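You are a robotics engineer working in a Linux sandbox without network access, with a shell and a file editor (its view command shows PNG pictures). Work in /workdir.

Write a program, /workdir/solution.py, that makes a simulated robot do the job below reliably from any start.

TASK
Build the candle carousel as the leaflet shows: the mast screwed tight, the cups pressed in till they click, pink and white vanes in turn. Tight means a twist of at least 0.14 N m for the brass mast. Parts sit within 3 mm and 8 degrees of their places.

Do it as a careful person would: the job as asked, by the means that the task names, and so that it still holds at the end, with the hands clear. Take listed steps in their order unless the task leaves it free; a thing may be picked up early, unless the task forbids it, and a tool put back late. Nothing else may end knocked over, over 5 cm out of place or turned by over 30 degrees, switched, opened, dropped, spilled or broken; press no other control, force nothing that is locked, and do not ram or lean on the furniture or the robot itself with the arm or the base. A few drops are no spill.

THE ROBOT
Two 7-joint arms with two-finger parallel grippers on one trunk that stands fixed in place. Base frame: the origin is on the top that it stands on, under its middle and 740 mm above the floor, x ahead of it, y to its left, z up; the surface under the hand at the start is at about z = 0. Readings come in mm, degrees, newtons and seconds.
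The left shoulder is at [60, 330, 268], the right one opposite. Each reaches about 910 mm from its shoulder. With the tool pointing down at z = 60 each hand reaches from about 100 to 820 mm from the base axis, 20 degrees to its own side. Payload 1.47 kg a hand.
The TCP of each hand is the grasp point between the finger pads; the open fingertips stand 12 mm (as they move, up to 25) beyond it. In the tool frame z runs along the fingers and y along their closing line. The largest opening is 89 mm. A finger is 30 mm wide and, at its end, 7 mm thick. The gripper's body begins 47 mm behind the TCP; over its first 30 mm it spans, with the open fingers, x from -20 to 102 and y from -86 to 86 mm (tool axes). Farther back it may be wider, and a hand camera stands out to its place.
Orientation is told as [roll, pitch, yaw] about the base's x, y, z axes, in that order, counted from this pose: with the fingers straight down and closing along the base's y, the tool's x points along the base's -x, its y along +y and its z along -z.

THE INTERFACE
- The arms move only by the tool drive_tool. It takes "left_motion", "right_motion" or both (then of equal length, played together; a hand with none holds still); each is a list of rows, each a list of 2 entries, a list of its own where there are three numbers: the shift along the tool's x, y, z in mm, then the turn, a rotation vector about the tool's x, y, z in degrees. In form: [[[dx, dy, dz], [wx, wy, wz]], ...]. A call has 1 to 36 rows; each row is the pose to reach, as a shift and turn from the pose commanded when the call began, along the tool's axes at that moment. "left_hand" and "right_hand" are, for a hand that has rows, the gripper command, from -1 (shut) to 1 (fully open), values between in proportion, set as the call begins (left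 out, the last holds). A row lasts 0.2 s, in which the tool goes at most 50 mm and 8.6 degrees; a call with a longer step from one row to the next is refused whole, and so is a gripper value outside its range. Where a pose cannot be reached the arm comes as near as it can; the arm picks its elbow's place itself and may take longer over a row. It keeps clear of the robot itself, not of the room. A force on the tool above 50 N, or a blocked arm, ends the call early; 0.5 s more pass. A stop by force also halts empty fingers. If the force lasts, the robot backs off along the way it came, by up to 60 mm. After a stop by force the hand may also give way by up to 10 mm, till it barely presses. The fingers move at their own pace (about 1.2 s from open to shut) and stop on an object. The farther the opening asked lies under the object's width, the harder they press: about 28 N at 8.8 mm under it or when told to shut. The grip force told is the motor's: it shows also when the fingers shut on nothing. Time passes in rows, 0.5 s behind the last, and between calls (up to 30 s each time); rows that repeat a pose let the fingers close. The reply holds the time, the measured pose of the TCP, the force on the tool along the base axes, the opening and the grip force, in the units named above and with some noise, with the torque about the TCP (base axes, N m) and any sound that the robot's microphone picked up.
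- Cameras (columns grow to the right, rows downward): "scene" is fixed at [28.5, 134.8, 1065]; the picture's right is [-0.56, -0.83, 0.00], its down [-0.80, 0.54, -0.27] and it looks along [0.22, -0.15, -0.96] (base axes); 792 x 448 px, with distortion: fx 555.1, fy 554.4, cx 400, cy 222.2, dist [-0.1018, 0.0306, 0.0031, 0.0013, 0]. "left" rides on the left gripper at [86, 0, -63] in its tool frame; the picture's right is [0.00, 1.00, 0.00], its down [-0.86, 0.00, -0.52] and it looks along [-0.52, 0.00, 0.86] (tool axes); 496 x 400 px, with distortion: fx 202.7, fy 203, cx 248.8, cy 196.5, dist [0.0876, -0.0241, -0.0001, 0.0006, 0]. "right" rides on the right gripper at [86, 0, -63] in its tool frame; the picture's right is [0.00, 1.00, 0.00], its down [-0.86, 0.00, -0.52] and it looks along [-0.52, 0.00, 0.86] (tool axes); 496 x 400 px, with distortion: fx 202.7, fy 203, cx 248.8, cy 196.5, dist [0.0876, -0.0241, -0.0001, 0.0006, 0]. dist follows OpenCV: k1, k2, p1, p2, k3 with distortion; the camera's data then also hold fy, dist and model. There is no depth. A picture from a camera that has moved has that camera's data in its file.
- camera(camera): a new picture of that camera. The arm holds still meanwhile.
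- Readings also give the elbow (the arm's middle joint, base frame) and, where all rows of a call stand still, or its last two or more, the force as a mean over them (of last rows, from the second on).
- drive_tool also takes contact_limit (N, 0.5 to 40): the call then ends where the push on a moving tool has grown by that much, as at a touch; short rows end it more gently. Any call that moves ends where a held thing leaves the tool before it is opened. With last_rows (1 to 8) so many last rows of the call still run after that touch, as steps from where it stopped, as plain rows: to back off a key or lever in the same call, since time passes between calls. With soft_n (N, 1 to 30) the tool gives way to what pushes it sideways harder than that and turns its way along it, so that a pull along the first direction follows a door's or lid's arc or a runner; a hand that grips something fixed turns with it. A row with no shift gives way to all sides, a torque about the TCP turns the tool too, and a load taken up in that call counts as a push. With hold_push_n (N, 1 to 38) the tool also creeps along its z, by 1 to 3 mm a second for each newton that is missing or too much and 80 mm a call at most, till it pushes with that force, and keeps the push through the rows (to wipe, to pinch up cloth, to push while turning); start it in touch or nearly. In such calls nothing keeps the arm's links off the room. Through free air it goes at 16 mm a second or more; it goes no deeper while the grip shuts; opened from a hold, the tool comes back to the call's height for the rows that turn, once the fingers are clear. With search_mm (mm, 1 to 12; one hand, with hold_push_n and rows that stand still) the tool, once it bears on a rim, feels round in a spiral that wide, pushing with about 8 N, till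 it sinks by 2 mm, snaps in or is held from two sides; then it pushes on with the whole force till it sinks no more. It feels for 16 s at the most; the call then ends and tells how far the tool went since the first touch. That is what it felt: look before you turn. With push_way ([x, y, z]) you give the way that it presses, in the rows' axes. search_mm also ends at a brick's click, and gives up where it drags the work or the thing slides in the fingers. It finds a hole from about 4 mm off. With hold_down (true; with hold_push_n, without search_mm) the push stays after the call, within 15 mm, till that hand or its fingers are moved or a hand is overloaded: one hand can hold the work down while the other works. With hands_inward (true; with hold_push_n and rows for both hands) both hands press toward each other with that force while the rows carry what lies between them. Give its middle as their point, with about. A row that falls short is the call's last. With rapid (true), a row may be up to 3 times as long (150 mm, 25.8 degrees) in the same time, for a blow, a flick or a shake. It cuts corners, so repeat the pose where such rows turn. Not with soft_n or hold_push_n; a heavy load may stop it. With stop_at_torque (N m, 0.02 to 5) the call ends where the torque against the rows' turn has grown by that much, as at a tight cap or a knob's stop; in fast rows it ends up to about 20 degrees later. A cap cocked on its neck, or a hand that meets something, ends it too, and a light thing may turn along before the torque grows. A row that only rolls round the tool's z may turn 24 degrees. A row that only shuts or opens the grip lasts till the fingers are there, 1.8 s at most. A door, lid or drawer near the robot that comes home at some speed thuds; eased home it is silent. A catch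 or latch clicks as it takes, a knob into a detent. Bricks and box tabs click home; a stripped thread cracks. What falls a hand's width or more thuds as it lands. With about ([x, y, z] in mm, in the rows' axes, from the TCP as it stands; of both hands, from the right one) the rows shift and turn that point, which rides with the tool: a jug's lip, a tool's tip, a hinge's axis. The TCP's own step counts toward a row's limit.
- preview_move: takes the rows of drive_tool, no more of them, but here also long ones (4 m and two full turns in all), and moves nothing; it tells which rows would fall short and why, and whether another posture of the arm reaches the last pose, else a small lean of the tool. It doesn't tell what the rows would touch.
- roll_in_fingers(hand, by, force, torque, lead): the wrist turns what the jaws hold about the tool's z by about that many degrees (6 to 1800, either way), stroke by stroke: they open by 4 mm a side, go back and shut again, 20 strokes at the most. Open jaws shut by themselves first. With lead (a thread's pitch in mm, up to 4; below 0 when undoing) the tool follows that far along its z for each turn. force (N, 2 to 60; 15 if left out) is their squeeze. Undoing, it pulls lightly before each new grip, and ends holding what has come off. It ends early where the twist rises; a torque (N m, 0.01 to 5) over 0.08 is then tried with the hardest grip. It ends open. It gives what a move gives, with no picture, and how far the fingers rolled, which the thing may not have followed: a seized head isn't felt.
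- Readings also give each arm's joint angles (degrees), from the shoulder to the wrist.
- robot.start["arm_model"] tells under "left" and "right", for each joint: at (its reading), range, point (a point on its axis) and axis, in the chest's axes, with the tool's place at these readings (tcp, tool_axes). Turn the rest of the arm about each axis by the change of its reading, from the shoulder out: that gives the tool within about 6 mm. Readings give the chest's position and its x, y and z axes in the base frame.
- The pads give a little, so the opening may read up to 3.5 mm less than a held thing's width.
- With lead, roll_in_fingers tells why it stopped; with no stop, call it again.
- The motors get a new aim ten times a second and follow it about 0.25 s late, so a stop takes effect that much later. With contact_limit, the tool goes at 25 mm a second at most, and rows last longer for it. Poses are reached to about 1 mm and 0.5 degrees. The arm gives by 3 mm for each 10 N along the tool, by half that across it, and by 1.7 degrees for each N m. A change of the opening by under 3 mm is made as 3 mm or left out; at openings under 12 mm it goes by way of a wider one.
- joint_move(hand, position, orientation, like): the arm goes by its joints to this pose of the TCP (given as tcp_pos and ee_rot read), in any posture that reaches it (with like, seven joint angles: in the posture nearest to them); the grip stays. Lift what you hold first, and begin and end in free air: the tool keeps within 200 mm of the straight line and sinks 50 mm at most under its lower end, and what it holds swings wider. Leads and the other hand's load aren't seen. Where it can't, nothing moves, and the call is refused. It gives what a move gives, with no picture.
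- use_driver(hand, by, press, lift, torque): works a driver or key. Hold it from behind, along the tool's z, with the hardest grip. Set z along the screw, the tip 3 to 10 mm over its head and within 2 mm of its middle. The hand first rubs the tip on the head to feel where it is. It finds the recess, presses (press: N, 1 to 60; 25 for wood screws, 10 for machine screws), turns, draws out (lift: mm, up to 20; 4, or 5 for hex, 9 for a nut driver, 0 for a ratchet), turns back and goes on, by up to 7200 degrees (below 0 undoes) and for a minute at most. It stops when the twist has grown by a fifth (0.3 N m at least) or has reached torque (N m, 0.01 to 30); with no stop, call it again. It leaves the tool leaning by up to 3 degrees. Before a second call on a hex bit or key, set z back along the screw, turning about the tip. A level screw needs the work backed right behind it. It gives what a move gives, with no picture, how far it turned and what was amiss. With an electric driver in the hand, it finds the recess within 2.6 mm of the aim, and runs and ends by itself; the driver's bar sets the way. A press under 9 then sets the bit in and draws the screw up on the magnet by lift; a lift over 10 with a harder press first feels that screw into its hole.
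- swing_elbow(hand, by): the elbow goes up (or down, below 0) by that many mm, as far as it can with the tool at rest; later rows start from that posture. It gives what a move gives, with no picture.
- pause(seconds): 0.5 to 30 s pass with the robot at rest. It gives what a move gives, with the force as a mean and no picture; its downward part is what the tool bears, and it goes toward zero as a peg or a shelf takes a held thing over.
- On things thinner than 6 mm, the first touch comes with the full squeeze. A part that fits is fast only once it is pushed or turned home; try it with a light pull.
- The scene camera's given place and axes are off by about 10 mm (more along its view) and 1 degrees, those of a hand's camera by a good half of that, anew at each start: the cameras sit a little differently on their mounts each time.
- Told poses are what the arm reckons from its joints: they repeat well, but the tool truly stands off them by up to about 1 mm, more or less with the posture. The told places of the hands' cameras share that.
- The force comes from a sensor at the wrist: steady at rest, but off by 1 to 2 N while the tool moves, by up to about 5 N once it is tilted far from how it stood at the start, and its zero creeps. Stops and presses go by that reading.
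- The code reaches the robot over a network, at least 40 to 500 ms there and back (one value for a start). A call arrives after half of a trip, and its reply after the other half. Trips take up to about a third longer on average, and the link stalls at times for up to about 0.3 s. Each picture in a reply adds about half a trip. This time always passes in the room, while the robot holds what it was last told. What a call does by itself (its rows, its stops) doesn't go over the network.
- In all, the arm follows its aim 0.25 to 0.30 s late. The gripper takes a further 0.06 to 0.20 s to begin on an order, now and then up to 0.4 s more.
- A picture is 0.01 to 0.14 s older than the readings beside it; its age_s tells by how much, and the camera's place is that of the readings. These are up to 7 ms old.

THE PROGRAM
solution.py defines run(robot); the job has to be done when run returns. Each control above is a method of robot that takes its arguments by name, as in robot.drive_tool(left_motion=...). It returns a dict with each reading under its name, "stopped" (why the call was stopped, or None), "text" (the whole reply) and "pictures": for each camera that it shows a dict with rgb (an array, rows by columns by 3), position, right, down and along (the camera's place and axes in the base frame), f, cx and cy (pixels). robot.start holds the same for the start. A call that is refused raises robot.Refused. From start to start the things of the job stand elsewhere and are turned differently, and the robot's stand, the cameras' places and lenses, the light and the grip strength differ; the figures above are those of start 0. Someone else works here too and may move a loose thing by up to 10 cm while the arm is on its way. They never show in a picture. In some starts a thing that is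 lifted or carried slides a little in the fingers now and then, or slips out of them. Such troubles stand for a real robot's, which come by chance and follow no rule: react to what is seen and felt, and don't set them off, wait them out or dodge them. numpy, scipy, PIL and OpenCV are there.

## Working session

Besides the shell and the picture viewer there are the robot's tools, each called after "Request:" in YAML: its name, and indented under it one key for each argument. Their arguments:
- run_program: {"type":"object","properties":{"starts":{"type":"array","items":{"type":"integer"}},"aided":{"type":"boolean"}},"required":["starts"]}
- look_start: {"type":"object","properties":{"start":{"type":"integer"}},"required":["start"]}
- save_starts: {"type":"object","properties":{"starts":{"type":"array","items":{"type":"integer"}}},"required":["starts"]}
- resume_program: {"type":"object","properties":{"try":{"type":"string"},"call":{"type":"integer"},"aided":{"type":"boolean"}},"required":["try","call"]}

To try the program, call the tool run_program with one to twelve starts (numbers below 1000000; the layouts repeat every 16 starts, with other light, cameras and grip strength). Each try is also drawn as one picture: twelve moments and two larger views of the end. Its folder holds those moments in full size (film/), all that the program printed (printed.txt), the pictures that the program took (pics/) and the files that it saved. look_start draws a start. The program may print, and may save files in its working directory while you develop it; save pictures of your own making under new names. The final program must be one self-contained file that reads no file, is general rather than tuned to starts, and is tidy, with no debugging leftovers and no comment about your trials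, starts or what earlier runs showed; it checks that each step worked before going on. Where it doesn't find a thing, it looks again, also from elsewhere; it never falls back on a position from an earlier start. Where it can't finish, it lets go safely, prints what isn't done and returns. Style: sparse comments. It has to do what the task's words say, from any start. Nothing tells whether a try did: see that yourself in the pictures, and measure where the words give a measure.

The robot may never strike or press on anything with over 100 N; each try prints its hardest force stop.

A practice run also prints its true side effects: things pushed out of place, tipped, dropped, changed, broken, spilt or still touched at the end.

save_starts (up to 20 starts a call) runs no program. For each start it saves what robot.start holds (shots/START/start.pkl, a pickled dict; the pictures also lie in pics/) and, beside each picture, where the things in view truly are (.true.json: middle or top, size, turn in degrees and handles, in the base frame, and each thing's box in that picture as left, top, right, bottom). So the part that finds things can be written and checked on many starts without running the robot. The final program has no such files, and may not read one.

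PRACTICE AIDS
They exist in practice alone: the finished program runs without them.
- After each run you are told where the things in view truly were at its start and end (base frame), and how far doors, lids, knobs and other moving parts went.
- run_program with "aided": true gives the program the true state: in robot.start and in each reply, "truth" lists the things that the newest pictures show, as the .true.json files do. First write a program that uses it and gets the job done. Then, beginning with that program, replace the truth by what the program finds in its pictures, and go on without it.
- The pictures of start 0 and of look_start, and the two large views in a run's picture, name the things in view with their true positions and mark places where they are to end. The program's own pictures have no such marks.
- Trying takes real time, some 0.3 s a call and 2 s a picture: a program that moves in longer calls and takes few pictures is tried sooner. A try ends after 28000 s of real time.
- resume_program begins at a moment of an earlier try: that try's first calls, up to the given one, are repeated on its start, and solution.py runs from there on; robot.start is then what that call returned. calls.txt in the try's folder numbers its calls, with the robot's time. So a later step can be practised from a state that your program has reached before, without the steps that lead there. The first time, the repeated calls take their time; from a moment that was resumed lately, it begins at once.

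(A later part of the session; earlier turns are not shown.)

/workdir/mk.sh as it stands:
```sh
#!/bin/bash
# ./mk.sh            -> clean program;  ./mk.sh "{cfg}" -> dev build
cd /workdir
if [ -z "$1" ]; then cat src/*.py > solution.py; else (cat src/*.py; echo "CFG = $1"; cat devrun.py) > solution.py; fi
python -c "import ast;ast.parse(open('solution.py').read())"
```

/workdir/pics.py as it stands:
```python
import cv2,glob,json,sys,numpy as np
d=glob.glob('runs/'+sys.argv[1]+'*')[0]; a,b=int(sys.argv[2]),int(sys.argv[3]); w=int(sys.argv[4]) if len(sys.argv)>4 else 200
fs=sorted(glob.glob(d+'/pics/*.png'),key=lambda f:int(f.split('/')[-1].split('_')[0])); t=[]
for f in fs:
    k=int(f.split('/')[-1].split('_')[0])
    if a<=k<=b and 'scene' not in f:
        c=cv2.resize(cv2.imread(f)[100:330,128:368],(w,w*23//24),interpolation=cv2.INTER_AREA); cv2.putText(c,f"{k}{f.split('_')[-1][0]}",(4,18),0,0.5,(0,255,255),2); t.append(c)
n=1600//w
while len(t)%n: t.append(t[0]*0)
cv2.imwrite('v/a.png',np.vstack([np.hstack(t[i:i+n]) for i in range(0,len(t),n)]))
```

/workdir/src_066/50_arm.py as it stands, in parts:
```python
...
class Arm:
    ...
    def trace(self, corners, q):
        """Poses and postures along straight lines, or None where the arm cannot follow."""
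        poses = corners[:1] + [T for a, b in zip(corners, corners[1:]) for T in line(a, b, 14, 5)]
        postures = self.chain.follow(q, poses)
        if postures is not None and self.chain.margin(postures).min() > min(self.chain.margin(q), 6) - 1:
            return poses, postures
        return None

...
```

```bash
cd /workdir && ./mk.sh; awk '/>> take mast/{p=1} p{print} /!! TROUBLE/{if(p) exit}' runs/069_start202/trace.txt | cut -c1-230 | grep -v "joint " | head -90
```

```text
>> take mast@[459.  313.3  92. ] t0 y1 q0.82 choice(0.5 left grasp(w8 z[-0. -0. -1.] y[ 1. -0.  0.]) tilt0 q[  2  -6   0 140   0  46  93]) 
# 153 L drive 2  t311 [464.  316.8 212. ] [  0   0 150] F [-0.2 -0.4 -0.2] g 88.8
# 154 L drive 2 left_ha=-0.57 t313 [463.9 316.8 211.5] [  0   0 150] F [-0.2 -0.4 -0.2] g 18.9
@@ READY rose [-1.   0.6 30.2] from take
# 155 L drive 5  t316 [463.7 316.4 339.8] [  0   0 150] F [-0.4 -0.5 -0.2] g 18.9
# 159 L drive 5  t322 [458.5 313.2 194.6] [  0   0 -89] F [-0.3 -0.3  0.2] g 18.9
# 160 cam l 36
   track mast@[458.8 313.3  92. ] t0 y1 q0.80 True TRUE [-0.8  0.7  0. ] t0 y-88
# 161 L drive 4 contact=5 t325 [459.5 313.1 169.2] [  0   0 -89] F [-0.2 -0.4  0.1] g 18.9
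# 162 L drive 2 contact=5 t326 [458.5 313.6 167.1] [  0   0 -89] F [-0.1 -0.2  0.1] g 18.9
# 163 L drive 2 contact=5 t327 [458.5 313.7 165. ] [  0   0 -89] F [-0.1 -0.4  0.2] g 18.9
# 164 L drive 8 contact=4 t330 [458.6 313.3 134.7] [  0   0 -89] F [-0.3 -0.4  0.1] g 18.9
# 165 L drive 3 left_ha=-1.0 t331 [458.8 313.3 135. ] [  0   0 -89] F [-0.1 -0.3  0.2] g 8.1
# 166 L drive 6  t333 [458.6 313.  159.5] [  0   0 -89] F [-0.4 -0.3 -1.5] g 8.1
# 167 L drive 5  t335 [459.2 313.9 205. ] [  0   0 -89] F [-0.3 -0.5 -1.5] g 8.1
# 168 cam l 37
   grip [-1.8  0.7 -4.6] [-0.   2.3 -0. ] chg 4.7/2.3 q0.71 TRUE [-0.5  1.2  4.4] t0 y-88
>> put left choice(0.0 left  tilt2 q[ 34 -18   0 150   0  46   3])
# 169 L drive 19  t340 [353.  133.7 205. ] [  0   2 149] F [-0.3  0.  -1.8] g 8.1
# 170 cam l 38
   grip [-1.8 -0.1 -5.6] [-0.   2.3 -0. ] chg 1.3/0.0 q0.72 TRUE [-0.4  0.4  6.4] t2 y151
   track base@[354.7 133.4  17.5] t0 y44 q0.91 True TRUE [-0.7  1.6 -0.5] t0 y-91
# 171 L drive 3 contact=5 t343 [353.4 134.5 181.6] [  0   2 149] F [-0.3 -0.3 -1.4] g 8.1
# 172 cam l 39
   grip [-1.8 -0.1 -6.6] [-0.   2.3 -0. ] chg 1.0/0.0 q0.78 TRUE [0.2 0.5 6.8] t2 y151
   track base@[354.7 133.6  17.5] t0 y44 q0.93 True TRUE [-0.7  1.4 -0.5] t0 y-91
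# 173 L drive 2 contact=5 t344 [353.1 135.  175.1] [  0   2 149] F [-0.2 -0.3 -1.2] g 8.1
# 174 L drive 2 contact=5 t345 [353.6 134.4 173. ] [  0   2 149] F [-0.4 -0.3 -1.3] g 8.1
# 175 L drive 2 contact=5 t347 [352.9 134.7 170.9] [  0   2 149] F [-0.2 -0.2 -1.2] g 8.1
# 176 L drive 2 contact=5 t348 [353.1 134.6 168.3] [  0   2 149] F [-0.2 -0.4 -1.4] g 8.1
# 177 L drive 2 contact=5 t349 [353.2 134.3 166.8] [  0   3 149] F [ 0.  -0.3 -1.5] g 8.1
# 178 L drive 17 contact=3 t352 [354.  133.9 156. ] [  0   2 149] F [-0.2 -0.4  0.2] g 8.1 stopped in row 10 (left hand): TOUCH as much as 
   sink mast aim [-0. -0.] at [-0.3  1.5  4.6] IN cam [0. 1.]
# 179 L drive 2 left_ha=-0.64 t353 [352.9 134.3 156.3] [  0   2 149] F [ 0.  -0.3  0.1] g 15.9
# 180 L drive 2 contact=5 t354 [354.5 133.7 148.6] [  0   0 149] F [-0.3 -0.4 -0.1] g 15.9
# 181 L drive 2 contact=5 t356 [354.3 133.7 148.7] [  0   0 149] F [-0.1 -0.3  0. ] g 15.9
# 182 L drive 2 contact=5 t357 [355.6 133.6 148.6] [  0   0 149] F [-0.1 -0.3  0.1] g 15.9
>> run_down left
# 183 L roll_ 0 by=1800 force=16 torque=0.05 lead=1.0 t359 [355.5 133.5 148.5] [  0   0 149] F [-0.2 -0.3  0.1] g 0.0 fingers rolled: 0.0 strokes: 0 stopped: the jaws are shut, and hold nothing
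# 184 L drive 6  t361 [354.9 133.6 168.7] [  0   0 149] F [-0.1 -0.2 -0.2] g 0.0
# 185 L drive 3  t362 [354.7 134.1 199. ] [  0   0 149] F [ 0.  -0.1 -0.2] g 0.0
@@ TIGHT travel start -3.3 end 15.0 mast  from ready
# 186 L drive 2  t364 [354.7 134.1 228.8] [  0   0 149] F [-0.1 -0.3 -0.1] g 0.0
# 187 L drive 2 left_ha=-0.32 t365 [354.7 134.  228.7] [  0   0 149] F [-0.1 -0.2 -0.2] g 30.0
@@ READY rose [ 0.  -0.1 29.7] from check
# 188 L drive 2  t367 [385.5 122.6 238.4] [  0   0 150] F [ 0.  -0.2  0.2] g 30.0
# 189 cam l 40
# 190 L drive 11  t370 [359.9  96.2 183.8] [  0 -22  90] F [-0.3 -0.6  0.3] g 30.0
# 191 cam l 41
   track base@[354.9 133.4  17.5] t0 y44 q0.85 True TRUE [-0.9  1.6 -0.5] t0 y-91
   in_place mast [ 0. -0.  0.] [ 0. -0.  0.] True
# 192 L drive 7  t373 [374.1 111.  233.6] [  0   0 120] F [-0.2 -0.4  0. ] g 30.0
# 193 cam l 42
# 194 L drive 10  t376 [344.7 104.6 234.3] [ 0  0 60] F [0.2 0.  0.1] g 30.0
# 195 cam l 43
# 196 L drive 10  t380 [325.  127.9 233.9] [0 0 0] F [-0.1 -0.5  0. ] g 30.0
# 197 cam l 44
# 198 L drive 14  t384 [355.2 133.4 234. ] [ 0  0 90] F [-0.4 -0.3 -0.1] g 30.0
# 199 L drive 14  t387 [384.4 138.7 234.2] [   0    0 -180] F [ 0.  -0.3 -0.1] g 30.0
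# 200 cam l 45
   track base@[354.8 133.   17.5] t0 y44 q0.83 True TRUE [-0.8  2.  -0.5] t0 y-91
   in_place mast [-0. -0.  0.] [-0.  0. -0.] True
!! TROUBLE in put the mast is not seen in its place
```

```bash
cd /workdir && awk '/>> put mast/{p=1} p{print} /==== step/{if(p) exit}' runs/069_start203/trace.txt | cut -c1-200 | grep -v "joint " | head -60
```

```text
(no output)
```

```bash
cd /workdir && awk '/not seen in its place/{p=1} p' runs/069_start202/trace.txt | grep -v "^#" | grep -v "track base\|in_place\|@@" | cut -c1-200 | head -50; python - <<'E'
import glob,re
for f in sorted(glob.glob('runs/0[4-6]*/trace.txt')):
    L=open(f).read().split('\n'); g=''
    for i,l in enumerate(L):
        if l.startswith('   grip'): g=l
        if l.startswith('   sink mast'):
            print(f[5:-10], l[13:].split('cam')[0], '|', re.sub(r'\s+',' ',g[8:]))
E
```

```text
!! TROUBLE in put the mast is not seen in its place
>> recover
==== step at call 200 mount a mast cpu 69
>> survey
   found base:0.83 vane:0.72 cand:0.90 hub:0.86 mast:0.76 cup:0.66 cup:0.65 cup:0.63 cup:0.60 cand:0.70 cand:0.65 cand:0.65 cand:0.62 pink:0.86 pink:0.83 pink:0.81 whit:0.86 whit:0.85 whit:0.78 deck:0
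   best_pick mast@[445.8  82.6  21.7] t104 y-97 q0.76 None
   best_pick mast@[445.8  82.6  21.7] t104 y-97 q0.76 None
   track mast@[446.2  82.9  21.5] t104 y-97 q0.71 True TRUE [-1.2  0.1 -0.5] t104 y-22
   best_pick mast@[446.2  82.9  21.5] t104 y-97 q0.71 None
>> slide mast@[446.2  82.9  21.5] t104 y-97 q0.71 choice(2.3 right  tilt0 q[ 55  24   0 117   0  38  43])
   track mast@[460.4  97.8  21.5] t103 y-4 q0.74 True TRUE [-0.4  0.2 -0.5] t104 y65
   best_pick mast@[460.4  97.8  21.5] t103 y-4 q0.74 None
>> slide mast@[460.4  97.8  21.5] t103 y-4 q0.74 choice(-0.1 right  tilt20 q[ 58  45  -1  78 -16  71 -44])
   track mast@[456.6 100.2  20.1] t105 y-4 q0.71 True TRUE [-0.6  0.8  0.9] t104 y66
   best_pick mast@[456.6 100.2  20.1] t105 y-4 q0.71 None
>> slide mast@[456.6 100.2  20.1] t105 y-4 q0.71 choice(0.6 right  tilt0 q[ 46  33   0 103   0  44  34])
   track mast@[448.7 118.8  22. ] t103 y-2 q0.72 True TRUE [-1.7  0.2  0. ] t103 y74
   best_pick mast@[448.7 118.8  22. ] t103 y-2 q0.72 None
!! TROUBLE in step no mast is found where it can be taken
>> recover
==== step at call 297 mount a mast cpu 146
>> survey
   found base:0.83 vane:0.78 cand:0.88 hub:0.86 mast:0.76 cup:0.74 cup:0.64 cup:0.59 cup:0.58 cand:0.66 cand:0.63 cand:0.63 cand:0.62 pink:0.83 pink:0.82 pink:0.77 whit:0.87 whit:0.80 whit:0.79 deck:0
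   best_pick mast@[448.4 118.   22.4] t103 y174 q0.76 None
   best_pick mast@[448.4 118.   22.4] t103 y174 q0.76 None
   track mast@[448.2 118.7  22.7] t102 y175 q0.71 True TRUE [-1.2  0.3 -0.7] t103 y74
   best_pick mast@[448.2 118.7  22.7] t102 y175 q0.71 None
>> slide mast@[448.2 118.7  22.7] t102 y175 q0.71 choice(2.3 right  tilt0 q[ 59  35   0 100   0  45 -25])
   track mast@[486.1  50.2   9. ] t93 y131 q0.48 True TRUE [-0.1  0.8 -1. ] t94 y111
   best_pick mast@[486.1  50.2   9. ] t93 y131 q0.48 None
>> slide mast@[486.1  50.2   9. ] t93 y131 q0.48 choice(0.2 left  tilt0 q[ 35  26   0 117   0  37  95])
   track mast@[475.   75.6   6.7] t94 y77 q0.66 True TRUE [1.  1.4 1.3] t94 y-79
   best_pick mast@[475.   75.6   6.7] t94 y77 q0.66 None
>> slide mast@[475.   75.6   6.7] t94 y77 q0.66 choice(-0.0 right  tilt0 q[ 46  35   0 102   0  43  10])
   track mast@[469.   59.7   7.2] t94 y82 q0.57 True TRUE [1.  0.3 0.8] t94 y116
   best_pick mast@[469.   59.7   7.2] t94 y82 q0.57 None
!! TROUBLE in step no mast is found where it can be taken
>> recover
==== step at call 419 mount a mast cpu 208
>> survey
   found base:0.86 vane:0.64 cand:0.75 hub:0.87 mast:0.63 cup:0.64 cup:0.64 cup:0.63 cup:0.62 cand:0.64 cand:0.63 cand:0.63 cand:0.61 pink:0.86 pink:0.82 pink:0.81 whit:0.84 whit:0.83 whit:0.82 deck:0
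   best_pick mast@[471.2  59.6   7.7] t94 y91 q0.63 None
   best_pick mast@[471.2  59.6   7.7] t94 y91 q0.63 None
   track mast@[469.5  60.5   6.7] t94 y87 q0.61 True TRUE [ 0.5 -0.5  1.3] t94 y116
   best_pick mast@[469.5  60.5   6.7] t94 y87 q0.61 None
>> slide mast@[469.5  60.5   6.7] t94 y87 q0.61 choice(0.6 right  tilt20 q[  35   35    1  102   20   55 -134])
   track mast@[470.6  75.8   5.2] t96 y-92 q0.54 True TRUE [-0.6  2.2  2.8] t94 y-75
   best_pick mast@[470.6  75.8   5.2] t96 y-92 q0.54 None
>> slide mast@[470.6  75.8   5.2] t96 y-92 q0.54 choice(-0.0 right  tilt0 q[ 47  36   0 103   0  42  11])
   track mast@[483.   41.2   5.7] t95 y-77 q0.53 True TRUE [1.  2.8 2.3] t94 y105
042_start10 aim [-0. -0.] at [ 0.4  0.6 -2.3] IN  | [-1.7 0.1 -5.9] [-0. 1.9 -0. ] chg 2.9/0.0 q0.77 TRUE [ 0.1 -0.6 6.1] t2 y136
042_start11 aim [ 0. -0.] at [-0.5 -0.7  4.3] IN  | [-0.2 -0. 0. ] [-0. -0.1 0. ] chg 1.2/0.0 q0.80 TRUE [0.5 0.3 0.4] t0 y-136
042_start8 aim [-0.  0.] at [-0.5 -0.7  4.2] IN  | [0.1 0. 0.4] [ 0. -0.1 -0. ] chg 0.2/0.0 q0.83 TRUE [ 0.4 -0.2 -0.1] t0 y-104
042_start9 aim [0. 0.] at [ 0.2 -0.4  3.5] IN  | [ 0.2 -0.5 -0.9] [ 0. -0.1 -0. ] chg 0.3/0.0 q0.74 TRUE [0.3 0.4 1.2] t0 y-46
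045_start12 aim [-0. -0.] at [-0.  -0.5  1.5] IN  | [-0.1 -0.4 -2.9] [-0. -0.1 0. ] chg 0.3/0.0 q0.81 TRUE [ 0.6 -0.5 2.8] t0 y125
045_start13 aim [-0.  0.] at [-0.1 -0.6  6.5] IN  | [0.2 0.7 2.9] [-0. 0.2 -0. ] chg 0.1/0.0 q0.75 TRUE [ 0.6 1.1 -2. ] t0 y173
045_start14 aim [ 0. -0.] at [-0.9 -0.5  2.1] IN  | [ 0.7 0. -2.3] [0. 0.1 0. ] chg 1.0/0.0 q0.79 TRUE [ 0.6 -0.6 2.1] t0 y-164
045_start15 aim [-0.  0.] at [-0.1 -0.4  3.9] IN  | [ 0.2 0.3 -0.3] [-0. 0.1 -0. ] chg 0.1/0.0 q0.77 TRUE [0.8 0.3 0.5] t0 y-37
049_start16 aim [-0. -0.] at [0.  0.3 2.4] IN  | [-0. 0.2 -1.5] [ 0. -0.3 -0. ] chg 0.0/0.0 q0.74 TRUE [-0.3 -1. 1.3] t0 y-8
049_start17 aim [ 0. -0.] at [0.4 0.3 4.3] IN  | [0.2 0.4 0.1] [-0. -0.4 0. ] chg 1.0/0.0 q0.81 TRUE [-1. -0.7 0.1] t0 y137
049_start28 aim [ 0. -0.] at [-1.  -0.1  3.5] IN  | [-0.1 0.3 -1.7] [-0. -0.1 0. ] chg 0.2/0.0 q0.72 TRUE [0.2 0. 0.5] t0 y145
049_start45 aim [ 0. -0.] at [-0.4  0.6  5.2] IN  | [-0.1 0.2 1.3] [0. 0.1 0. ] chg 0.9/0.0 q0.71 TRUE [ 0.5 0.8 -1.4] t0 y-135
052_start18 aim [ 0. -0.] at [0.7 0.  4.2] IN  | [-0.3 -1.1 0.3] [0. 0.1 0. ] chg 1.5/0.0 q0.83 TRUE [-0.6 1.6 0.1] t0 y-136
052_start19 aim [ 0. -0.] at [ 0.3 -0.5  4.2] IN  | [ 0.5 0.1 -0.3] [-0. 0.3 -0. ] chg 0.2/0.0 q0.82 TRUE [-0.3 -0.3 0.8] t0 y-148
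052_start20 aim [ 0. -0.] at [-0.  -0.7  3.2] IN  | [-0.7 0.4 -1. ] [-0. 0.1 -0. ] chg 0.3/0.0 q0.77 TRUE [ 0.2 -0.5 1. ] t0 y104
052_start21 aim [0. 0.] at [-0.6 -0.1  2.4] IN  | [-0. -0.3 -1.3] [-0. -0.1 0. ] chg 2.5/0.0 q0.71 TRUE [ 1.4 -1. 1.7] t0 y-155
053_start22 aim [0. 0.] at [ 0.5 -0.6  3.6] IN  | [ 0.2 0.2 -0.2] [-0. -0. 0.] chg 0.2/0.0 q0.79 TRUE [-0.3 -0.5 0.8] t0 y-127
053_start23 aim [0. 0.] at [ 0.  -0.   2.5] IN  | [ 3. -0. -1.2] [-0.2 -0.2 -0.1] chg 0.3/0.0 q0.76 TRUE [-0.1 0.3 1.9] t1 y-179
053_start33 aim [0. 0.] at [1.6 0.8 2.7] IN  | [ 0.3 -0.3 -1.4] [ 0. -0.1 -0. ] chg 0.5/0.0 q0.80 TRUE [0.6 0.4 1.6] t0 y153
053_start61 aim [0. 0.] at [0.2 1.5 2.5] IN  | [ 0.2 -0.3 -1.9] [-0. 0.1 -0. ] chg 0.9/0.0 q0.81 TRUE [-1.1 -0.9 1.8] t0 y172
054_start34 aim [-0. -0.] at [-1.3  0.   5. ] IN  | [ 0.2 -0.1 0.9] [ 0. -0.1 -0. ] chg 0.3/0.0 q0.81 TRUE [-1.3 -0.6 -0.4] t0 y-53
054_start35 aim [0. 0.] at [-0.   0.4  5.5] IN  | [0.2 0.5 1. ] [0. 0.1 0. ] chg 2.0/0.0 q0.79 TRUE [ 0.6 -0.8 -1.4] t0 y137
054_start36 aim [0. 0.] at [ 1.1  0.8 10.3] miss  | [ -0.6 -0.7 -11.3] [0. 0. 0.] chg 0.7/0.0 q0.73 TRUE [-1.2 -0.6 -6.8] t0 y-125
054_start37 aim [0. 0.] at [-0.8 -0.9  4.8] IN  | [ 0.1 -0.1 0.2] [ 0. -0. 0.] chg 1.6/0.0 q0.71 TRUE [ 0.3 0.2 -0.3] t0 y-140
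055_start38 aim [-0. -0.] at [-0.1  0.1 14.9] miss  | [-0.1 -0.2 1.9] [0. 0.1 0. ] chg 0.4/0.0 q0.72 TRUE [-0.2 0.8 -1.3] t0 y114
055_start38 aim [0. 0.] at [-0.9  1.6 10.5] miss  | [-2.1 -0.2 -2. ] [0. 0.1 0. ] chg 2.0/0.0 q0.63 TRUE [-1. 1.5 -6.8] t0 y103
055_start39 aim [ 0. -0.] at [-0.4 -0.1  3.6] IN  | [-0.2 0.1 -0.6] [-0. 0. 0.] chg 0.8/0.0 q0.81 TRUE [-0. -0.8 1.1] t0 y-109
055_start40 aim [ 0. -0.] at [0.  0.9 2.1] IN  | [ 0.2 -0.2 -2.3] [-0. -0.1 0. ] chg 0.1/0.0 q0.77 TRUE [ 1.5 -0.3 2.2] t0 y-11
055_start41 aim [0. 0.] at [-0.   0.1  2.3] IN  | [-0.2 -0.2 -1.2] [ 0. -0.1 -0. ] chg 0.6/0.0 q0.71 TRUE [-0.2 -0.2 1.7] t0 y-14
055_start42 aim [-0. -0.] at [ 0.4  1.  -0. ] IN  | [-1.1 -0.1 -4.3] [ 0. 1.5 -0. ] chg 0.8/0.0 q0.77 TRUE [ 0.4 -0. 5. ] t2 y150
055_start43 aim [0. 0.] at [ 0.   3.2 11.1] miss  | [ -3.2 -0.2 -14.3] [-0. 0. -0.] chg 1.0/0.0 q0.76 TRUE [-1.1 -1.4 -6.8] t0 y-122
058_start101 aim [-0.  0.] at [ 0.3 -0.5  4.9] IN  | [-0. -0.2 1.2] [-0. -0.1 0. ] chg 1.0/0.0 q0.75 TRUE [ 0. 0.5 -0.4] t0 y-130
058_start104 aim [-0. -0.] at [ 0.8 -0.5  5.6] IN  | [0.1 0.5 1.8] [-0. -0. 0.] chg 0.3/0.0 q0.76 TRUE [ 0.4 1.1 -1.3] t0 y-134
058_start108 aim [ 0. -0.] at [ 1.  -0.6  6.2] IN  | [0.3 0.9 2.5] [-0. -0.1 0. ] chg 1.2/0.0 q0.71 TRUE [-0.8 0.8 -2.4] t0 y-131
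058_start109 aim [-0. -0.] at [0.8 0.6 4.3] IN  | [-0.4 0.9 -0. ] [-0. 0. -0.] chg 0.5/0.0 q0.79 TRUE [-1.1 0.4 -0.3] t0 y-34
058_start110 aim [0. 0.] at [-0.6  0.6  5.2] IN  | [-0. 0.3 0.9] [-0. 0.1 -0. ] chg 0.1/0.0 q0.77 TRUE [-0.3 0.3 -0.8] t0 y137
058_start112 aim [-0. -0.] at [0.2 0.4 2.4] IN  | [-0.3 0.4 -1.8] [-0. 0.2 -0. ] chg 0.5/0.0 q0.75 TRUE [ 0.2 -0.2 2. ] t0 y-48
059_start117 aim [0. 0.] at [-0.1 -0.1  5.1] IN  | [0.1 0. 1.1] [-0. 0.1 -0. ] chg 1.7/0.0 q0.80 
059_start118 aim [ 0. -0.] at [-0.7 -1.3  3.5] IN  | [ 0. 0.7 -0.8] [-0. 0. 0.] chg 0.3/0.0 q0.81 
059_start119 aim [0. 0.] at [ 0.4 -0.6  4.2] IN  | [ 0.8 -0.1 0.2] [-0. -0.1 0. ] chg 0.0/0.0 q0.79 
059_start122 aim [-0.  0.] at [ 0.1 -0.3  1.9] IN  | [ 0.1 0.2 -2.5] [-0. -0.1 0. ] chg 1.3/0.0 q0.77 
062_start116 aim [ 0. -0.] at [0.3 0.6 5.8] IN  | [-0.2 0.1 1.6] [-0. 0.1 -0. ] chg 0.2/0.0 q0.81 
062_start120 aim [-0. -0.] at [ 0.2 -1.5  1.9] IN  | [-1.5 -0.3 -2.7] [0. 2.4 0. ] chg 0.5/0.0 q0.81 
062_start121 aim [-0. -0.] at [-1.   0.7  2.3] IN  | [-0. 0. -1.9] [-0. -0.1 0. ] chg 0.5/0.0 q0.69 
062_start123 aim [-0. -0.] at [0.2 0.3 3.3] IN  | [ 0.1 0.3 -2.4] [-0. -0.1 0. ] chg 2.4/0.0 q0.69 
062_start124 aim [ 0. -0.] at [ 0.3 -0.1  5.5] IN  | [0.5 0. 1.9] [-0. -0.1 0. ] chg 0.8/0.0 q0.74 
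062_start125 aim [ 0. -0.] at [-0.6  1.   4. ] IN  | [-0.4 -0.4 -0.1] [-0. 0.2 -0. ] chg 0.7/0.0 q0.72 
063_start116 aim [ 0. -0.] at [ 0.1 -0.3  4.4] IN  | [0.3 0.3 0.3] [ 0. -0.1 -0. ] chg 0.6/0.0 q0.79 
063_start134 aim [ 0. -0.] at [ 0.7 -0.7  5.3] IN  | [0.1 0.4 1.8] [-0. -0. -0.] chg 0.7/0.0 q0.73 
063_start138 aim [0. 0.] at [-0.   0.7  3.3] IN  | [ 0.3 -0.2 -0.8] [-0. 0.2 -0. ] chg 0.9/0.0 q0.77 
063_start141 aim [0. 0.] at [-0.5 -0.4  4.5] IN  | [-0. -0.8 0.1] [-0. 0.1 -0. ] chg 0.6/0.0 q0.76 
069_start202 aim [-0. -0.] at [-0.3  1.5  4.6] IN  | [-1.8 -0.1 -6.6] [-0. 2.3 -0. ] chg 1.0/0.0 q0.78 TRUE [0.2 0.5 6.8] t2 y151
069_start203 aim [ 0. -0.] at [-0.6  0.3  4.9] IN  | [-0.5 0.2 1.1] [0. 0.1 0. ] chg 0.5/0.0 q0.75 TRUE [-0. -0.1 -1.2] t0 y-133
```

View /workdir/runs/069_start202/film.png

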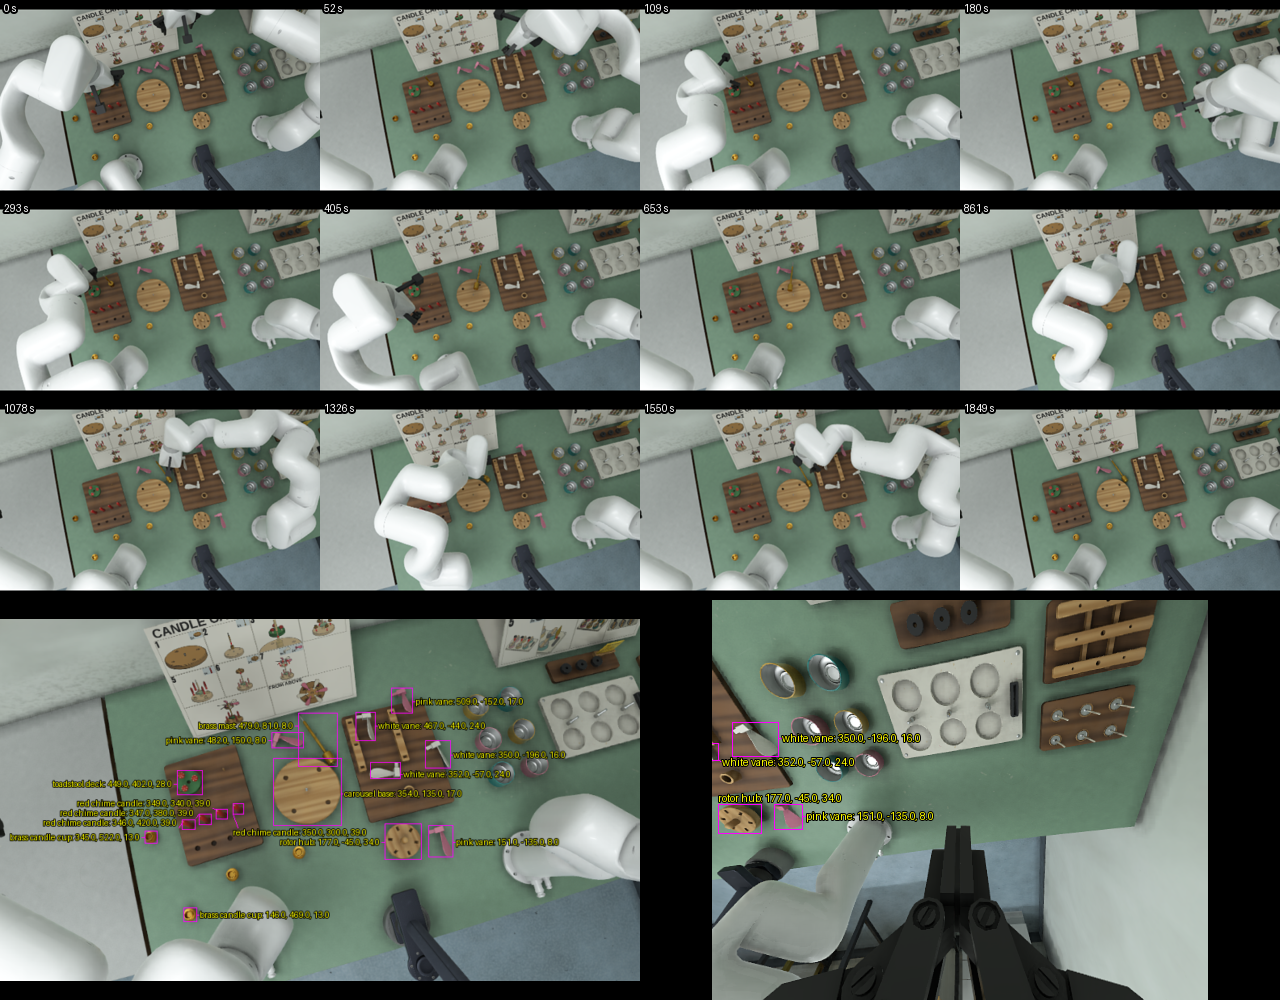

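```bash
cd /workdir && cat mock.py | head -70; cat src/30_vision.py | sed -n 1,400p
```

```text
exec(open('off.py').read())
CFG={}
exec(open('devrun.py').read())
class Fake:
    camera=np.eye(4)
    def behind(self,*a): return self
class Mock:
    class Refused(Exception): pass
    def __init__(s,start,now):
        s.start=start; s.now={**start,**now}; s.ch={h:Chain(start,h) for h in HANDS}; s.width=24; s.t=0; s.swings=0
    def put(s,h,T,q):
        n=dict(s.now); n[h+'_tcp_pos']=T[:3,3].tolist(); n[h+'_ee_rot']=Rotation.from_matrix(T[:3,:3]@DOWN).as_euler('xyz',degrees=True).tolist(); n[h+'_joint angles']=list(q); n['stopped']=None; n['text']='snap stopped'; s.now=n
    def drive_tool(s,**k):
        h='left' if 'left_motion' in k else 'right'; A=tcp_of(s.now,h); q=np.array(s.now[h+'_joint angles'])
        rows=k[h+'_motion']; assert len(rows)<=36
        if 'stop_at_torque' in k: s.put(h,A,q); s.now['stopped']='torque grew'; return s.now
        if 'contact_limit' in k and k['contact_limit']==3 and rows[-1][0][2]>0 and 0: pass
        P=[A@nudge(np.concatenate(r)) for r in rows]
        for a,b in zip([A]+P,P): d,w=apart(a,b); assert d<=50 and w<=8.6,(d,w)
        Q=s.ch[h].follow(q,[T for a,b in zip([A]+P,P) for T in line(a,b,14,5)])
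        if Q is None: print('MOCK cannot follow',h,q.round(),P[-1][:3,3]); s.put(h,A,q); return s.now
        s.put(h,P[-1],Q[-1]); s.t+=len(rows)*.2+1
        if h+'_hand' in k: s.now[h+'_finger_gap']=s.width if k[h+'_hand']==-1 else (k[h+'_hand']+1)*44.4
        return s.now
    def joint_move(s,hand,position,orientation,like):
        s.swings+=1; s.put(hand,pose(position,Rotation.from_euler('xyz',orientation,degrees=True).as_matrix()@DOWN),like); return s.now
    def roll_in_fingers(s,**k): return {**s.now,'fingers rolled':1400,'stopped':'rose'}
    def swing_elbow(s,**k): print('MOCK elbow'); return s.now
def mocked(run,key='end'):
    L=pickle.load(open(run+'/log.pkl','rb')); SS=pickle.load(open(run+'/states.pkl','rb'))
    if key=='first': key=min(k for k in SS if k!='end' and SS[k]['things'])
    S=SS[key]; m=Mock(L['start'],S['now']); b=Builder(m); b.link.now=m.now; restore(b,S)
    for a in b.arms: a.aim=a.tool
    return m,b
exec(open('why.py').read())
if __name__=='__main__' and len(sys.argv)>1:
    runs=[glob.glob('runs/'+r+'*')[0] for r in sys.argv[1].split(',')]
    MB=[mocked(r,'first') for r in runs]
    Arm.look=lambda s:Fake(); Builder.track=lambda *a:True; Builder.study_grip=lambda *a:None; Builder.follow=lambda *a:None; Builder.sighting=lambda *a:1; Builder.presence=lambda *a:1; Builder.refit=lambda s,t,v:t
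    misfit=lambda *a:0; fit=lambda *a,**k:None
    Builder.sink=lambda s,arm,level,feel:(arm.shift((level-arm.held.T[2,3])*EZ,10),True)[1]
    oc=Builder.close
    def close(s,arm,thing,g): s.link.robot.width=g.width; oc(s,arm,thing,g); s.link.robot.width=24
    Builder.close=close
    out=[]
    ot=Builder.take
    def take(s,t,p,v): out.append('%s:%s%g/t%.0f/c%.0f'%(t.kind[:3],p.arm.hand[0].upper(),p.grasp.width,angle_between(p.tool[:3,2],-EZ),p.cost)); ot(s,t,p,v)
    Builder.take=take
    op=Builder.pass_over
    def po(s,g,p,sec): out[-1]+='>%g'%sec.width; return op(s,g,p,sec)
    Builder.pass_over=po
    opu=Builder.put
    def pu(s,a,c):
        if a.held.kind in VANES: out[-1]+='(%s)'%('hub' if a.grip[0,0]<0 else 'out')
        opu(s,a,c)
    Builder.put=pu
    for r,(m,b) in zip(runs,MB):
        out.clear(); t0=time.time()
        try:
            while b.steps_left(): b.steps_left()[0][1]()
        except Trouble as e:
            out.append('TROUBLE %s [%s]'%(e,'>'.join(f.name for f in traceback.extract_tb(e.__traceback__)[1:])))
        print(r[5:],'%.0fs sw%d'%(time.time()-t0,m.swings),' '.join(out),flush=True)


# ---------------------------------------------------------------- seeing

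def ramp(x, start, end):
    return np.clip((x - start) / (end - start), 0, 1)


def band(x, low, high, soft):
    return np.minimum(ramp(x, low - soft, low + soft), ramp(x, high + soft, high - soft))


def colour_score(name, a, b, light):
    """0..1 from log(R/G), log(B/G) and log(G), all taken against the green mat."""
    grain = b + 1.7 * (a - 0.4) - 0.2 * (light + 0.3)
    terms = {
        "mat": lambda: (band(0.83 * a + 0.55 * b, -0.13, 0.085, 0.03), band(0.83 * b - 0.55 * a, -0.08, 0.08, 0.03)),
        "white": lambda: (band(0.83 * a + 0.55 * b, 0.095, 0.32, 0.03), band(0.83 * b - 0.55 * a, -0.085, 0.08, 0.03),
                          ramp(light, -0.85, -0.6)),
        "pale": lambda: (band(a, 0.07, 0.31, 0.03), band(b, -0.03, 0.26, 0.03), ramp(light, -0.95, -0.7)),
        "pink": lambda: (band(a, 0.36, 1.1, 0.08), ramp(b - 0.12 * a, 0.06, 0.14), ramp(light, -1.5, -1.2)),
        "red": lambda: (ramp(a, 0.7, 0.95), band(b, -0.35, 0.22, 0.06)),
        "brass": lambda: (band(a, 0.17, 1.0, 0.06), ramp(b, -0.42, -0.62)),
        "gilt": lambda: (band(a, 0.17, 1.0, 0.06), ramp(b, -0.1, -0.22)),
        "wood": lambda: (band(a, 0.23, 0.75, 0.06), ramp(grain, -0.06, -0.14), band(b, -0.58, -0.05, 0.04)),
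        "walnut": lambda: (band(a, 0.29, 0.68, 0.06), ramp(grain, -0.15, -0.07), ramp(b, 0.15, 0.07), ramp(light, 0.25, 0.1)),
        "green": lambda: (ramp(a, -0.08, -0.17), ramp(b, -0.06, -0.15)),
        "black": lambda: (ramp(light, -0.55, -0.8), band(a, 0.0, 0.33, 0.04), band(b, -0.04, 0.35, 0.04)),
    }
    return functools.reduce(np.minimum, terms[name]()).astype(np.float32)


def sample(image, uv):
    uv = np.asarray(uv, np.float32)
    return cv2.remap(image, uv[..., 0], uv[..., 1], cv2.INTER_LINEAR, borderMode=cv2.BORDER_REPLICATE)


class Eye:
    """What is learnt about one camera: its mounting error and its colour cast."""

    def __init__(self):
        self.fix = np.eye(4)
        self.cast = np.array([-0.2, -0.18, 4.9])


class View:
    """One picture of a hand camera, with the tool's pose and opening at the time."""

    def __init__(self, picture, eye, tool, gap):
        axes = np.column_stack([picture["right"], picture["down"], picture["along"]])
        self.told = pose(picture["position"], Rotation.from_matrix(axes).as_matrix())
        self.eye, self.tool, self.gap = eye, tool, gap
        self.rgb = np.asarray(picture["rgb"], np.uint8)
        self.size = np.array(self.rgb.shape[1::-1])
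        self.focal = np.array([picture["f"], picture.get("fy", picture["f"])], float)
        self.middle = np.array([picture["cx"], picture["cy"]], float)
        self.dist = np.array(picture.get("dist", np.zeros(5)), float)
        self.scores = {}
        tones = self.tones()[::3, ::3].reshape(-1, 3)
        cast = eye.cast
        for width in (0.11, 0.07, 0.05):
            mat = (np.abs(tones[:, :2] - cast[:2]) < width).all(1) & (tones[:, 2] > 4)
            if mat.mean() < 0.08:
                break
            cast = np.median(tones[mat], axis=0)
        self.cast = eye.cast = cast
        self.blind = self.own_hand()

    @property
    def camera(self):
        return self.told @ self.eye.fix

    def tones(self):
        log = np.log(cv2.GaussianBlur(self.rgb.astype(np.float32), (0, 0), 0.7) + 4)
        log[..., 0] -= log[..., 1]
        log[..., 2] -= log[..., 1]
        return log[..., [0, 2, 1]]

    def score(self, name):
        """The colour's score for each pixel, 0 to 255."""
        if name not in self.scores:
            a, b, light = np.moveaxis(self.tones() - self.cast.astype(np.float32), 2, 0)
            self.scores[name] = (255 * colour_score(name, a, b, light)).astype(np.uint8)
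        return self.scores[name]

    def near(self, name):
        """The best score within two pixels."""
        if (name,) not in self.scores:
            self.scores[name,] = cv2.dilate(self.score(name), np.ones((5, 5)))
        return self.scores[name,]

    def own_hand(self):
        pads, links = fingers(round(self.gap))
        zone = cv2.dilate(self.draw(pads.pieces + links.pieces, self.tool), np.ones((31, 31), np.uint8))
        dark = cv2.morphologyEx((self.score("black") > 110).astype(np.uint8), cv2.MORPH_OPEN, np.ones((3, 3), np.uint8))
        blind = cv2.morphologyEx(dark & zone, cv2.MORPH_CLOSE, np.ones((5, 5), np.uint8))
        blind |= cv2.erode(self.draw(links.pieces, self.tool), np.ones((21, 21), np.uint8))
        blind |= self.draw([box((-19, 30), (-52, 52), (-60, -44))], self.tool)
        return cv2.dilate(blind, np.ones((3, 3), np.uint8))

    def behind(self, things, thing):
        """This view, blind where the other things stand before that one."""
        eye, view = self.camera[:3, 3], copy.copy(self)
        ray = thing.centre - eye
        for other in things:
            aside = norm(np.cross(other.centre - eye, unit(ray)))
            nearer = thing.shape.flat or norm(other.centre - eye) < norm(ray) or other.host is thing and other.kind in VANES
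            if nearer and other is not thing and not other.shape.flat and aside < other.shape.radius + thing.shape.radius:
                view.blind = view.blind | self.draw(other.shape.pieces, other.T)
        return view

    def pixels(self, flat):
        k1, k2, p1, p2, k3 = self.dist
        x, y = np.clip(flat[..., 0], -5, 5), np.clip(flat[..., 1], -5, 5)
        r = np.minimum(x * x + y * y, 2.6)
        grow = 1 + r * (k1 + r * (k2 + r * k3))
        bent = [x * grow + 2 * p1 * x * y + p2 * (r + 2 * x * x), y * grow + p1 * (r + 2 * y * y) + 2 * p2 * x * y]
        return np.stack(bent, -1) * self.focal + self.middle

    def flatten(self, pts):
        local = apply(inv(self.camera), pts)
        return local[..., :2] / np.maximum(local[..., 2:], 1), local[..., 2]

    def project(self, pts):
        return self.pixels(self.flatten(pts)[0])

    def shows(self, uv, border=3):
        inside = ((uv > border) & (uv < self.size - 1 - border)).all(-1)
        col, row = np.moveaxis(np.clip(uv + 0.5, 0, self.size - 1).astype(int), -1, 0)
        return inside & (self.blind[row, col] == 0)

    def draw(self, pieces, T):
        mask = np.zeros(self.rgb.shape[:2], np.uint8)
        steps = np.linspace(0, 1, 6)[:, None, None]
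        for piece in pieces:
            flat, depth = self.flatten(apply(T, piece.vertices))
            if depth.max() > 5:
                hull = cv2.convexHull(flat.astype(np.float32))[:, 0]
                edge = (hull + steps * (np.roll(hull, -1, 0) - hull)).transpose(1, 0, 2).reshape(-1, 2)
                cv2.fillPoly(mask, [np.round(self.pixels(edge) * 8).astype(np.int32)], 1, shift=3)
        return mask


def outline(view, shape, T):
    """Points of the shape's silhouette and marks, with outward picture normals and colours."""
    loops = []
    facing = np.dot(T[:3, 2], unit(view.camera[:3, 3] - T[:3, 3])) > 0.45
    for vertices, colour in [(p.vertices, p.colour) for p in shape.pieces] + [(m, "mark") for m in shape.marks if facing]:
        flat, depth = view.flatten(apply(T, vertices))
        if depth.min() > 10:
            order = cv2.convexHull(flat.astype(np.float32), returnPoints=False)[:, 0]
            corners = flat[order] * view.focal[0]
            sides = np.roll(corners, -1, 0) - corners
            loops.append((vertices[order], depth[order], corners, sides, unit(sides[:, ::-1] * [1, -1]), colour))
    found = [(np.zeros((0, 3)), np.zeros((0, 2)), np.zeros(0, "U8"))]
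    for loop in loops:
        vertices, depth, corners, sides, normals, colour = loop
        if colour is None:
            continue
        run = np.concatenate([[0], np.cumsum(np.linalg.norm(sides, axis=1))])
        at = np.arange(0.9, run[-1], max(2.0, run[-1] / 260))
        i = np.searchsorted(run, at) - 1
        j, s = (i + 1) % len(corners), (at - run[i]) / (run[i + 1] - run[i])
        spots = corners[i] + s[:, None] * sides[i] + 1.2 * normals[i]
        free = np.ones(len(at), bool)
        for other in loops:
            if other is not loop and other[5] != "mark":
                above = other[0][:, 2].min() >= vertices[:, 2].max() - 0.01
                if above or colour != "mark":
                    free &= (spots @ other[4].T - (other[2] * other[4]).sum(1)).max(1) > 0
        s = s * depth[i] / (s * depth[i] + (1 - s) * depth[j])
        pts = vertices[i] + s[:, None] * (vertices[j] - vertices[i])
        found.append((pts[free], normals[i][free], np.full(free.sum(), colour, "U8")))
    return [np.concatenate(part) for part in zip(*found)]


def find_edges(view, shape, T, reach):
    """Model points, normals, the pixels where their edges are seen and their weights, and how many were looked for."""
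    pts, normals, colours = outline(view, shape, T)
    uv = view.project(apply(T, pts))
    seen = view.shows(uv - 2 * normals) & view.shows(uv + 2.5 * normals)
    pts, normals, colours, uv = pts[seen], normals[seen], colours[seen], uv[seen]
    if not len(pts):
        return pts, normals, uv, np.zeros(0), 0
    steps = np.arange(-reach - 2, reach + 2.1, 0.5)
    lines = uv[:, None] + steps[:, None] * normals[:, None]
    rgb = sample(view.rgb, lines).astype(np.float32)
    inside = np.zeros(lines.shape[:2], np.float32)
    for colour in set(colours):
        rows = colours == colour
        if colour == "mark":
            inside[rows] = -2.2 * np.log(rgb[rows, :, 0] + 10)
        else:
            inside[rows] = sample(view.score(colour), lines[rows]) / 255
    drop = (inside[:, 1:-7] + inside[:, 2:-6] - inside[:, 6:-2] - inside[:, 7:-1]) / 2
    change = np.linalg.norm(rgb[:, 3:-5] - rgb[:, 5:-3], axis=2)
    if "pale" in colours:  # it may stand before something white
        drop = np.maximum(drop, 0.8 * inside[:, 2:-6] * ramp(change / (rgb[:, 2:-6, 1] + 20), 0.015, 0.07))
    merit = np.minimum(drop, 1) * np.sqrt(change + 2) * (1 - 0.4 * (steps[4:-4] / reach) ** 2)
    best, rows = merit.argmax(1), np.arange(len(pts))
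    window = rgb[rows[:, None], best[:, None] + np.arange(9)]
    axis = window[:, :2].mean(1) - window[:, -2:].mean(1)
    slope = np.maximum(((window[:, :-1] - window[:, 1:]) * axis[:, None]).sum(2), 0) ** 2
    offset = steps[4:-4][best] + slope @ np.arange(-1.75, 2, 0.5) / (slope.sum(1) + 1e-6)
    hit = uv + offset[:, None] * normals
    good = (drop[rows, best] > 0.35) & view.shows(hit + 2 * normals)
    return pts[good], normals[good], hit[good], np.where(colours[good] == "mark", 4.0, 1.0), len(pts)


def pad_edges(view, reach):
    """The edges of the hand's own open fingers."""
    bare = copy.copy(view)
    bare.blind = np.zeros_like(view.blind)
    pts, normals, hit, trust, count = find_edges(bare, SHAPES["pads"], view.tool, reach)
    free = pts[:, 2] > np.where(pts[:, 0] > 0, -2, -19)
    return pts[free], normals[free], hit[free], trust[free], count


class Thing(Solid):
    """A part or a tray; a mounted part has a host, and a seat in that host's frame."""

    def __init__(self, kind, T, shape=None):
        super().__init__(shape or SHAPES[kind], T)
        self.kind, self.quality, self.host, self.seat = kind, 0.0, None, None

    def in_hand(self, shift=(0, 0, 0)):
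        """A copy to be fitted to close views of the load."""
        return Thing("held " * (self.kind == "white vane") + self.kind, shifted(self.T, shift))

    def covers(self, point):
        return self.distance(point[None])[0] < 6

    def clashes(self, other):
        """Whether both are readings of one and the same thing."""
        if self.shape.flat != other.shape.flat:
            return False
        return (other.distance(apply(self.T, self.shape.points)) < 2).mean() > 0.2


FIXED = 1e-4
FREE = (30, 30, 30, 25, 25, 25)
UPRIGHT = (30, 30, 30, FIXED, FIXED, 25)
STANDING = (30, 30, FIXED, FIXED, FIXED, 25)
HANGING = (3, 3, FIXED, 0.5, 0.5, 25)


def fit(things, views, loose=FREE, axes=np.eye(3), reaches=(7, 4, 2.5, 2), eyes=()):
    """Moves the things, and the mounts of these eyes, till their outlines lie on the edges seen.

    loose tells how far each may move along and about the given axes (mm and degrees).
    """
    count = 6 * (len(things) + len(eyes))
    stiffness = np.concatenate([np.resize(loose, 6 * len(things)), np.tile([6, 6, 12, 0.7, 0.7, 0.7], len(eyes))]) ** -2.0
    moved = np.zeros(count)
    for reach in reaches:
        edges = [(k, v, find_edges(v, t.shape, t.T, reach)) for k, t in enumerate(things) for v in views]
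        edges += [(None, v, pad_edges(v, reach)) for v in views if v.eye in eyes and v.gap > 88]
        for _ in range(3):
            H, g = np.diag(stiffness), stiffness * moved
            for k, view, (pts, normals, hit, trust, _) in edges:
                if not len(pts):
                    continue
                world, camera = apply(view.tool if k is None else things[k].T, pts), view.camera
                flat, depth = view.flatten(world)
                miss = ((view.pixels(flat) - hit) * normals).sum(1)
                pull = np.column_stack([normals, -(normals * flat).sum(1)]) * (view.focal[0] / depth)[:, None]
                J = np.zeros((len(pts), count))
                if k is not None:
                    outer, up = pull @ camera[:3, :3].T, things[k].T[:3, 2]
                    spin = np.radians(np.cross(world - things[k].centre, outer))
                    if things[k].shape.period <= 90:  # only its marks tell how a round thing is turned
                        spin -= np.outer((spin @ up) * ((trust == 1) | (things[k].shape.period == 0)), up)
                    J[:, 6 * k:6 * k + 6] = np.hstack([outer @ axes, spin @ axes])
                if view.eye in eyes:
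                    e = 6 * (len(things) + eyes.index(view.eye))
                    J[:, e:e + 6] = -np.hstack([pull, np.radians(np.cross(apply(inv(camera), world), pull))])
                weight = trust / (1 + (miss / (0.25 * reach)) ** 2)
                H += J.T @ (J * weight[:, None])
                g += J.T @ (miss * weight)
            step = -np.linalg.solve(H, g)
            moved += step
            for k, thing in enumerate(things):
                d = step[6 * k:6 * k + 6]
                thing.T = pose(thing.centre) @ nudge(np.concatenate([axes @ d[:3], axes @ d[3:]])) @ pose(-thing.centre) @ thing.T
            for k, eye in enumerate(eyes, len(things)):
                eye.fix = eye.fix @ nudge(step[6 * k:6 * k + 6])
    for thing in things:
        thing.quality = support(thing, views)


def support(thing, views, slack=1.0):
    """The share of the outline that lies on an edge of the right colour."""
    hits, total = 0.0, 12.0
    for view in views:
        pts, normals, hit, _, count = find_edges(view, thing.shape, thing.T, 2.5)
        miss = ((view.project(apply(thing.T, pts)) - hit) * normals).sum(1)
        hits, total = hits + np.exp(-0.5 * (miss / slack) ** 2).sum(), total + count
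    return hits / total
```

```bash
cd /workdir && python pics.py 066_start203 120 300 200; ls runs/066_start203/pics/*.png | xargs -n1 basename | sort -n | head -70 | tr '\n' ' '
```

```text
000_left.png 000_right.png 000_scene.png 011_left.png 014_left.png 016_left.png 023_left.png 026_left.png 032_left.png 037_right.png 041_right.png 044_right.png 048_right.png 050_right.png 056_right.png 063_right.png 065_right.png 079_left.png 088_left.png 099_left.png 102_left.png 104_left.png 111_left.png 116_left.png 119_left.png 125_right.png 128_right.png 132_right.png 139_right.png 144_right.png 149_right.png 156_right.png 158_right.png 163_right.png 172_right.png 174_right.png 176_right.png 194_right.png 197_right.png 199_right.png 201_right.png 203_right.png 205_right.png 212_left.png 214_left.png 216_left.png 222_left.png 227_left.png 229_left.png 235_right.png 237_right.png 240_right.png 243_right.png 245_right.png 250_right.png 256_left.png 258_left.png 260_left.png 262_left.png 264_left.png 271_left.png 279_left.png 288_left.png 296_left.png 297_right.png 307_right.png 320_right.png 322_right.png 331_right.png 341_right.png 
```

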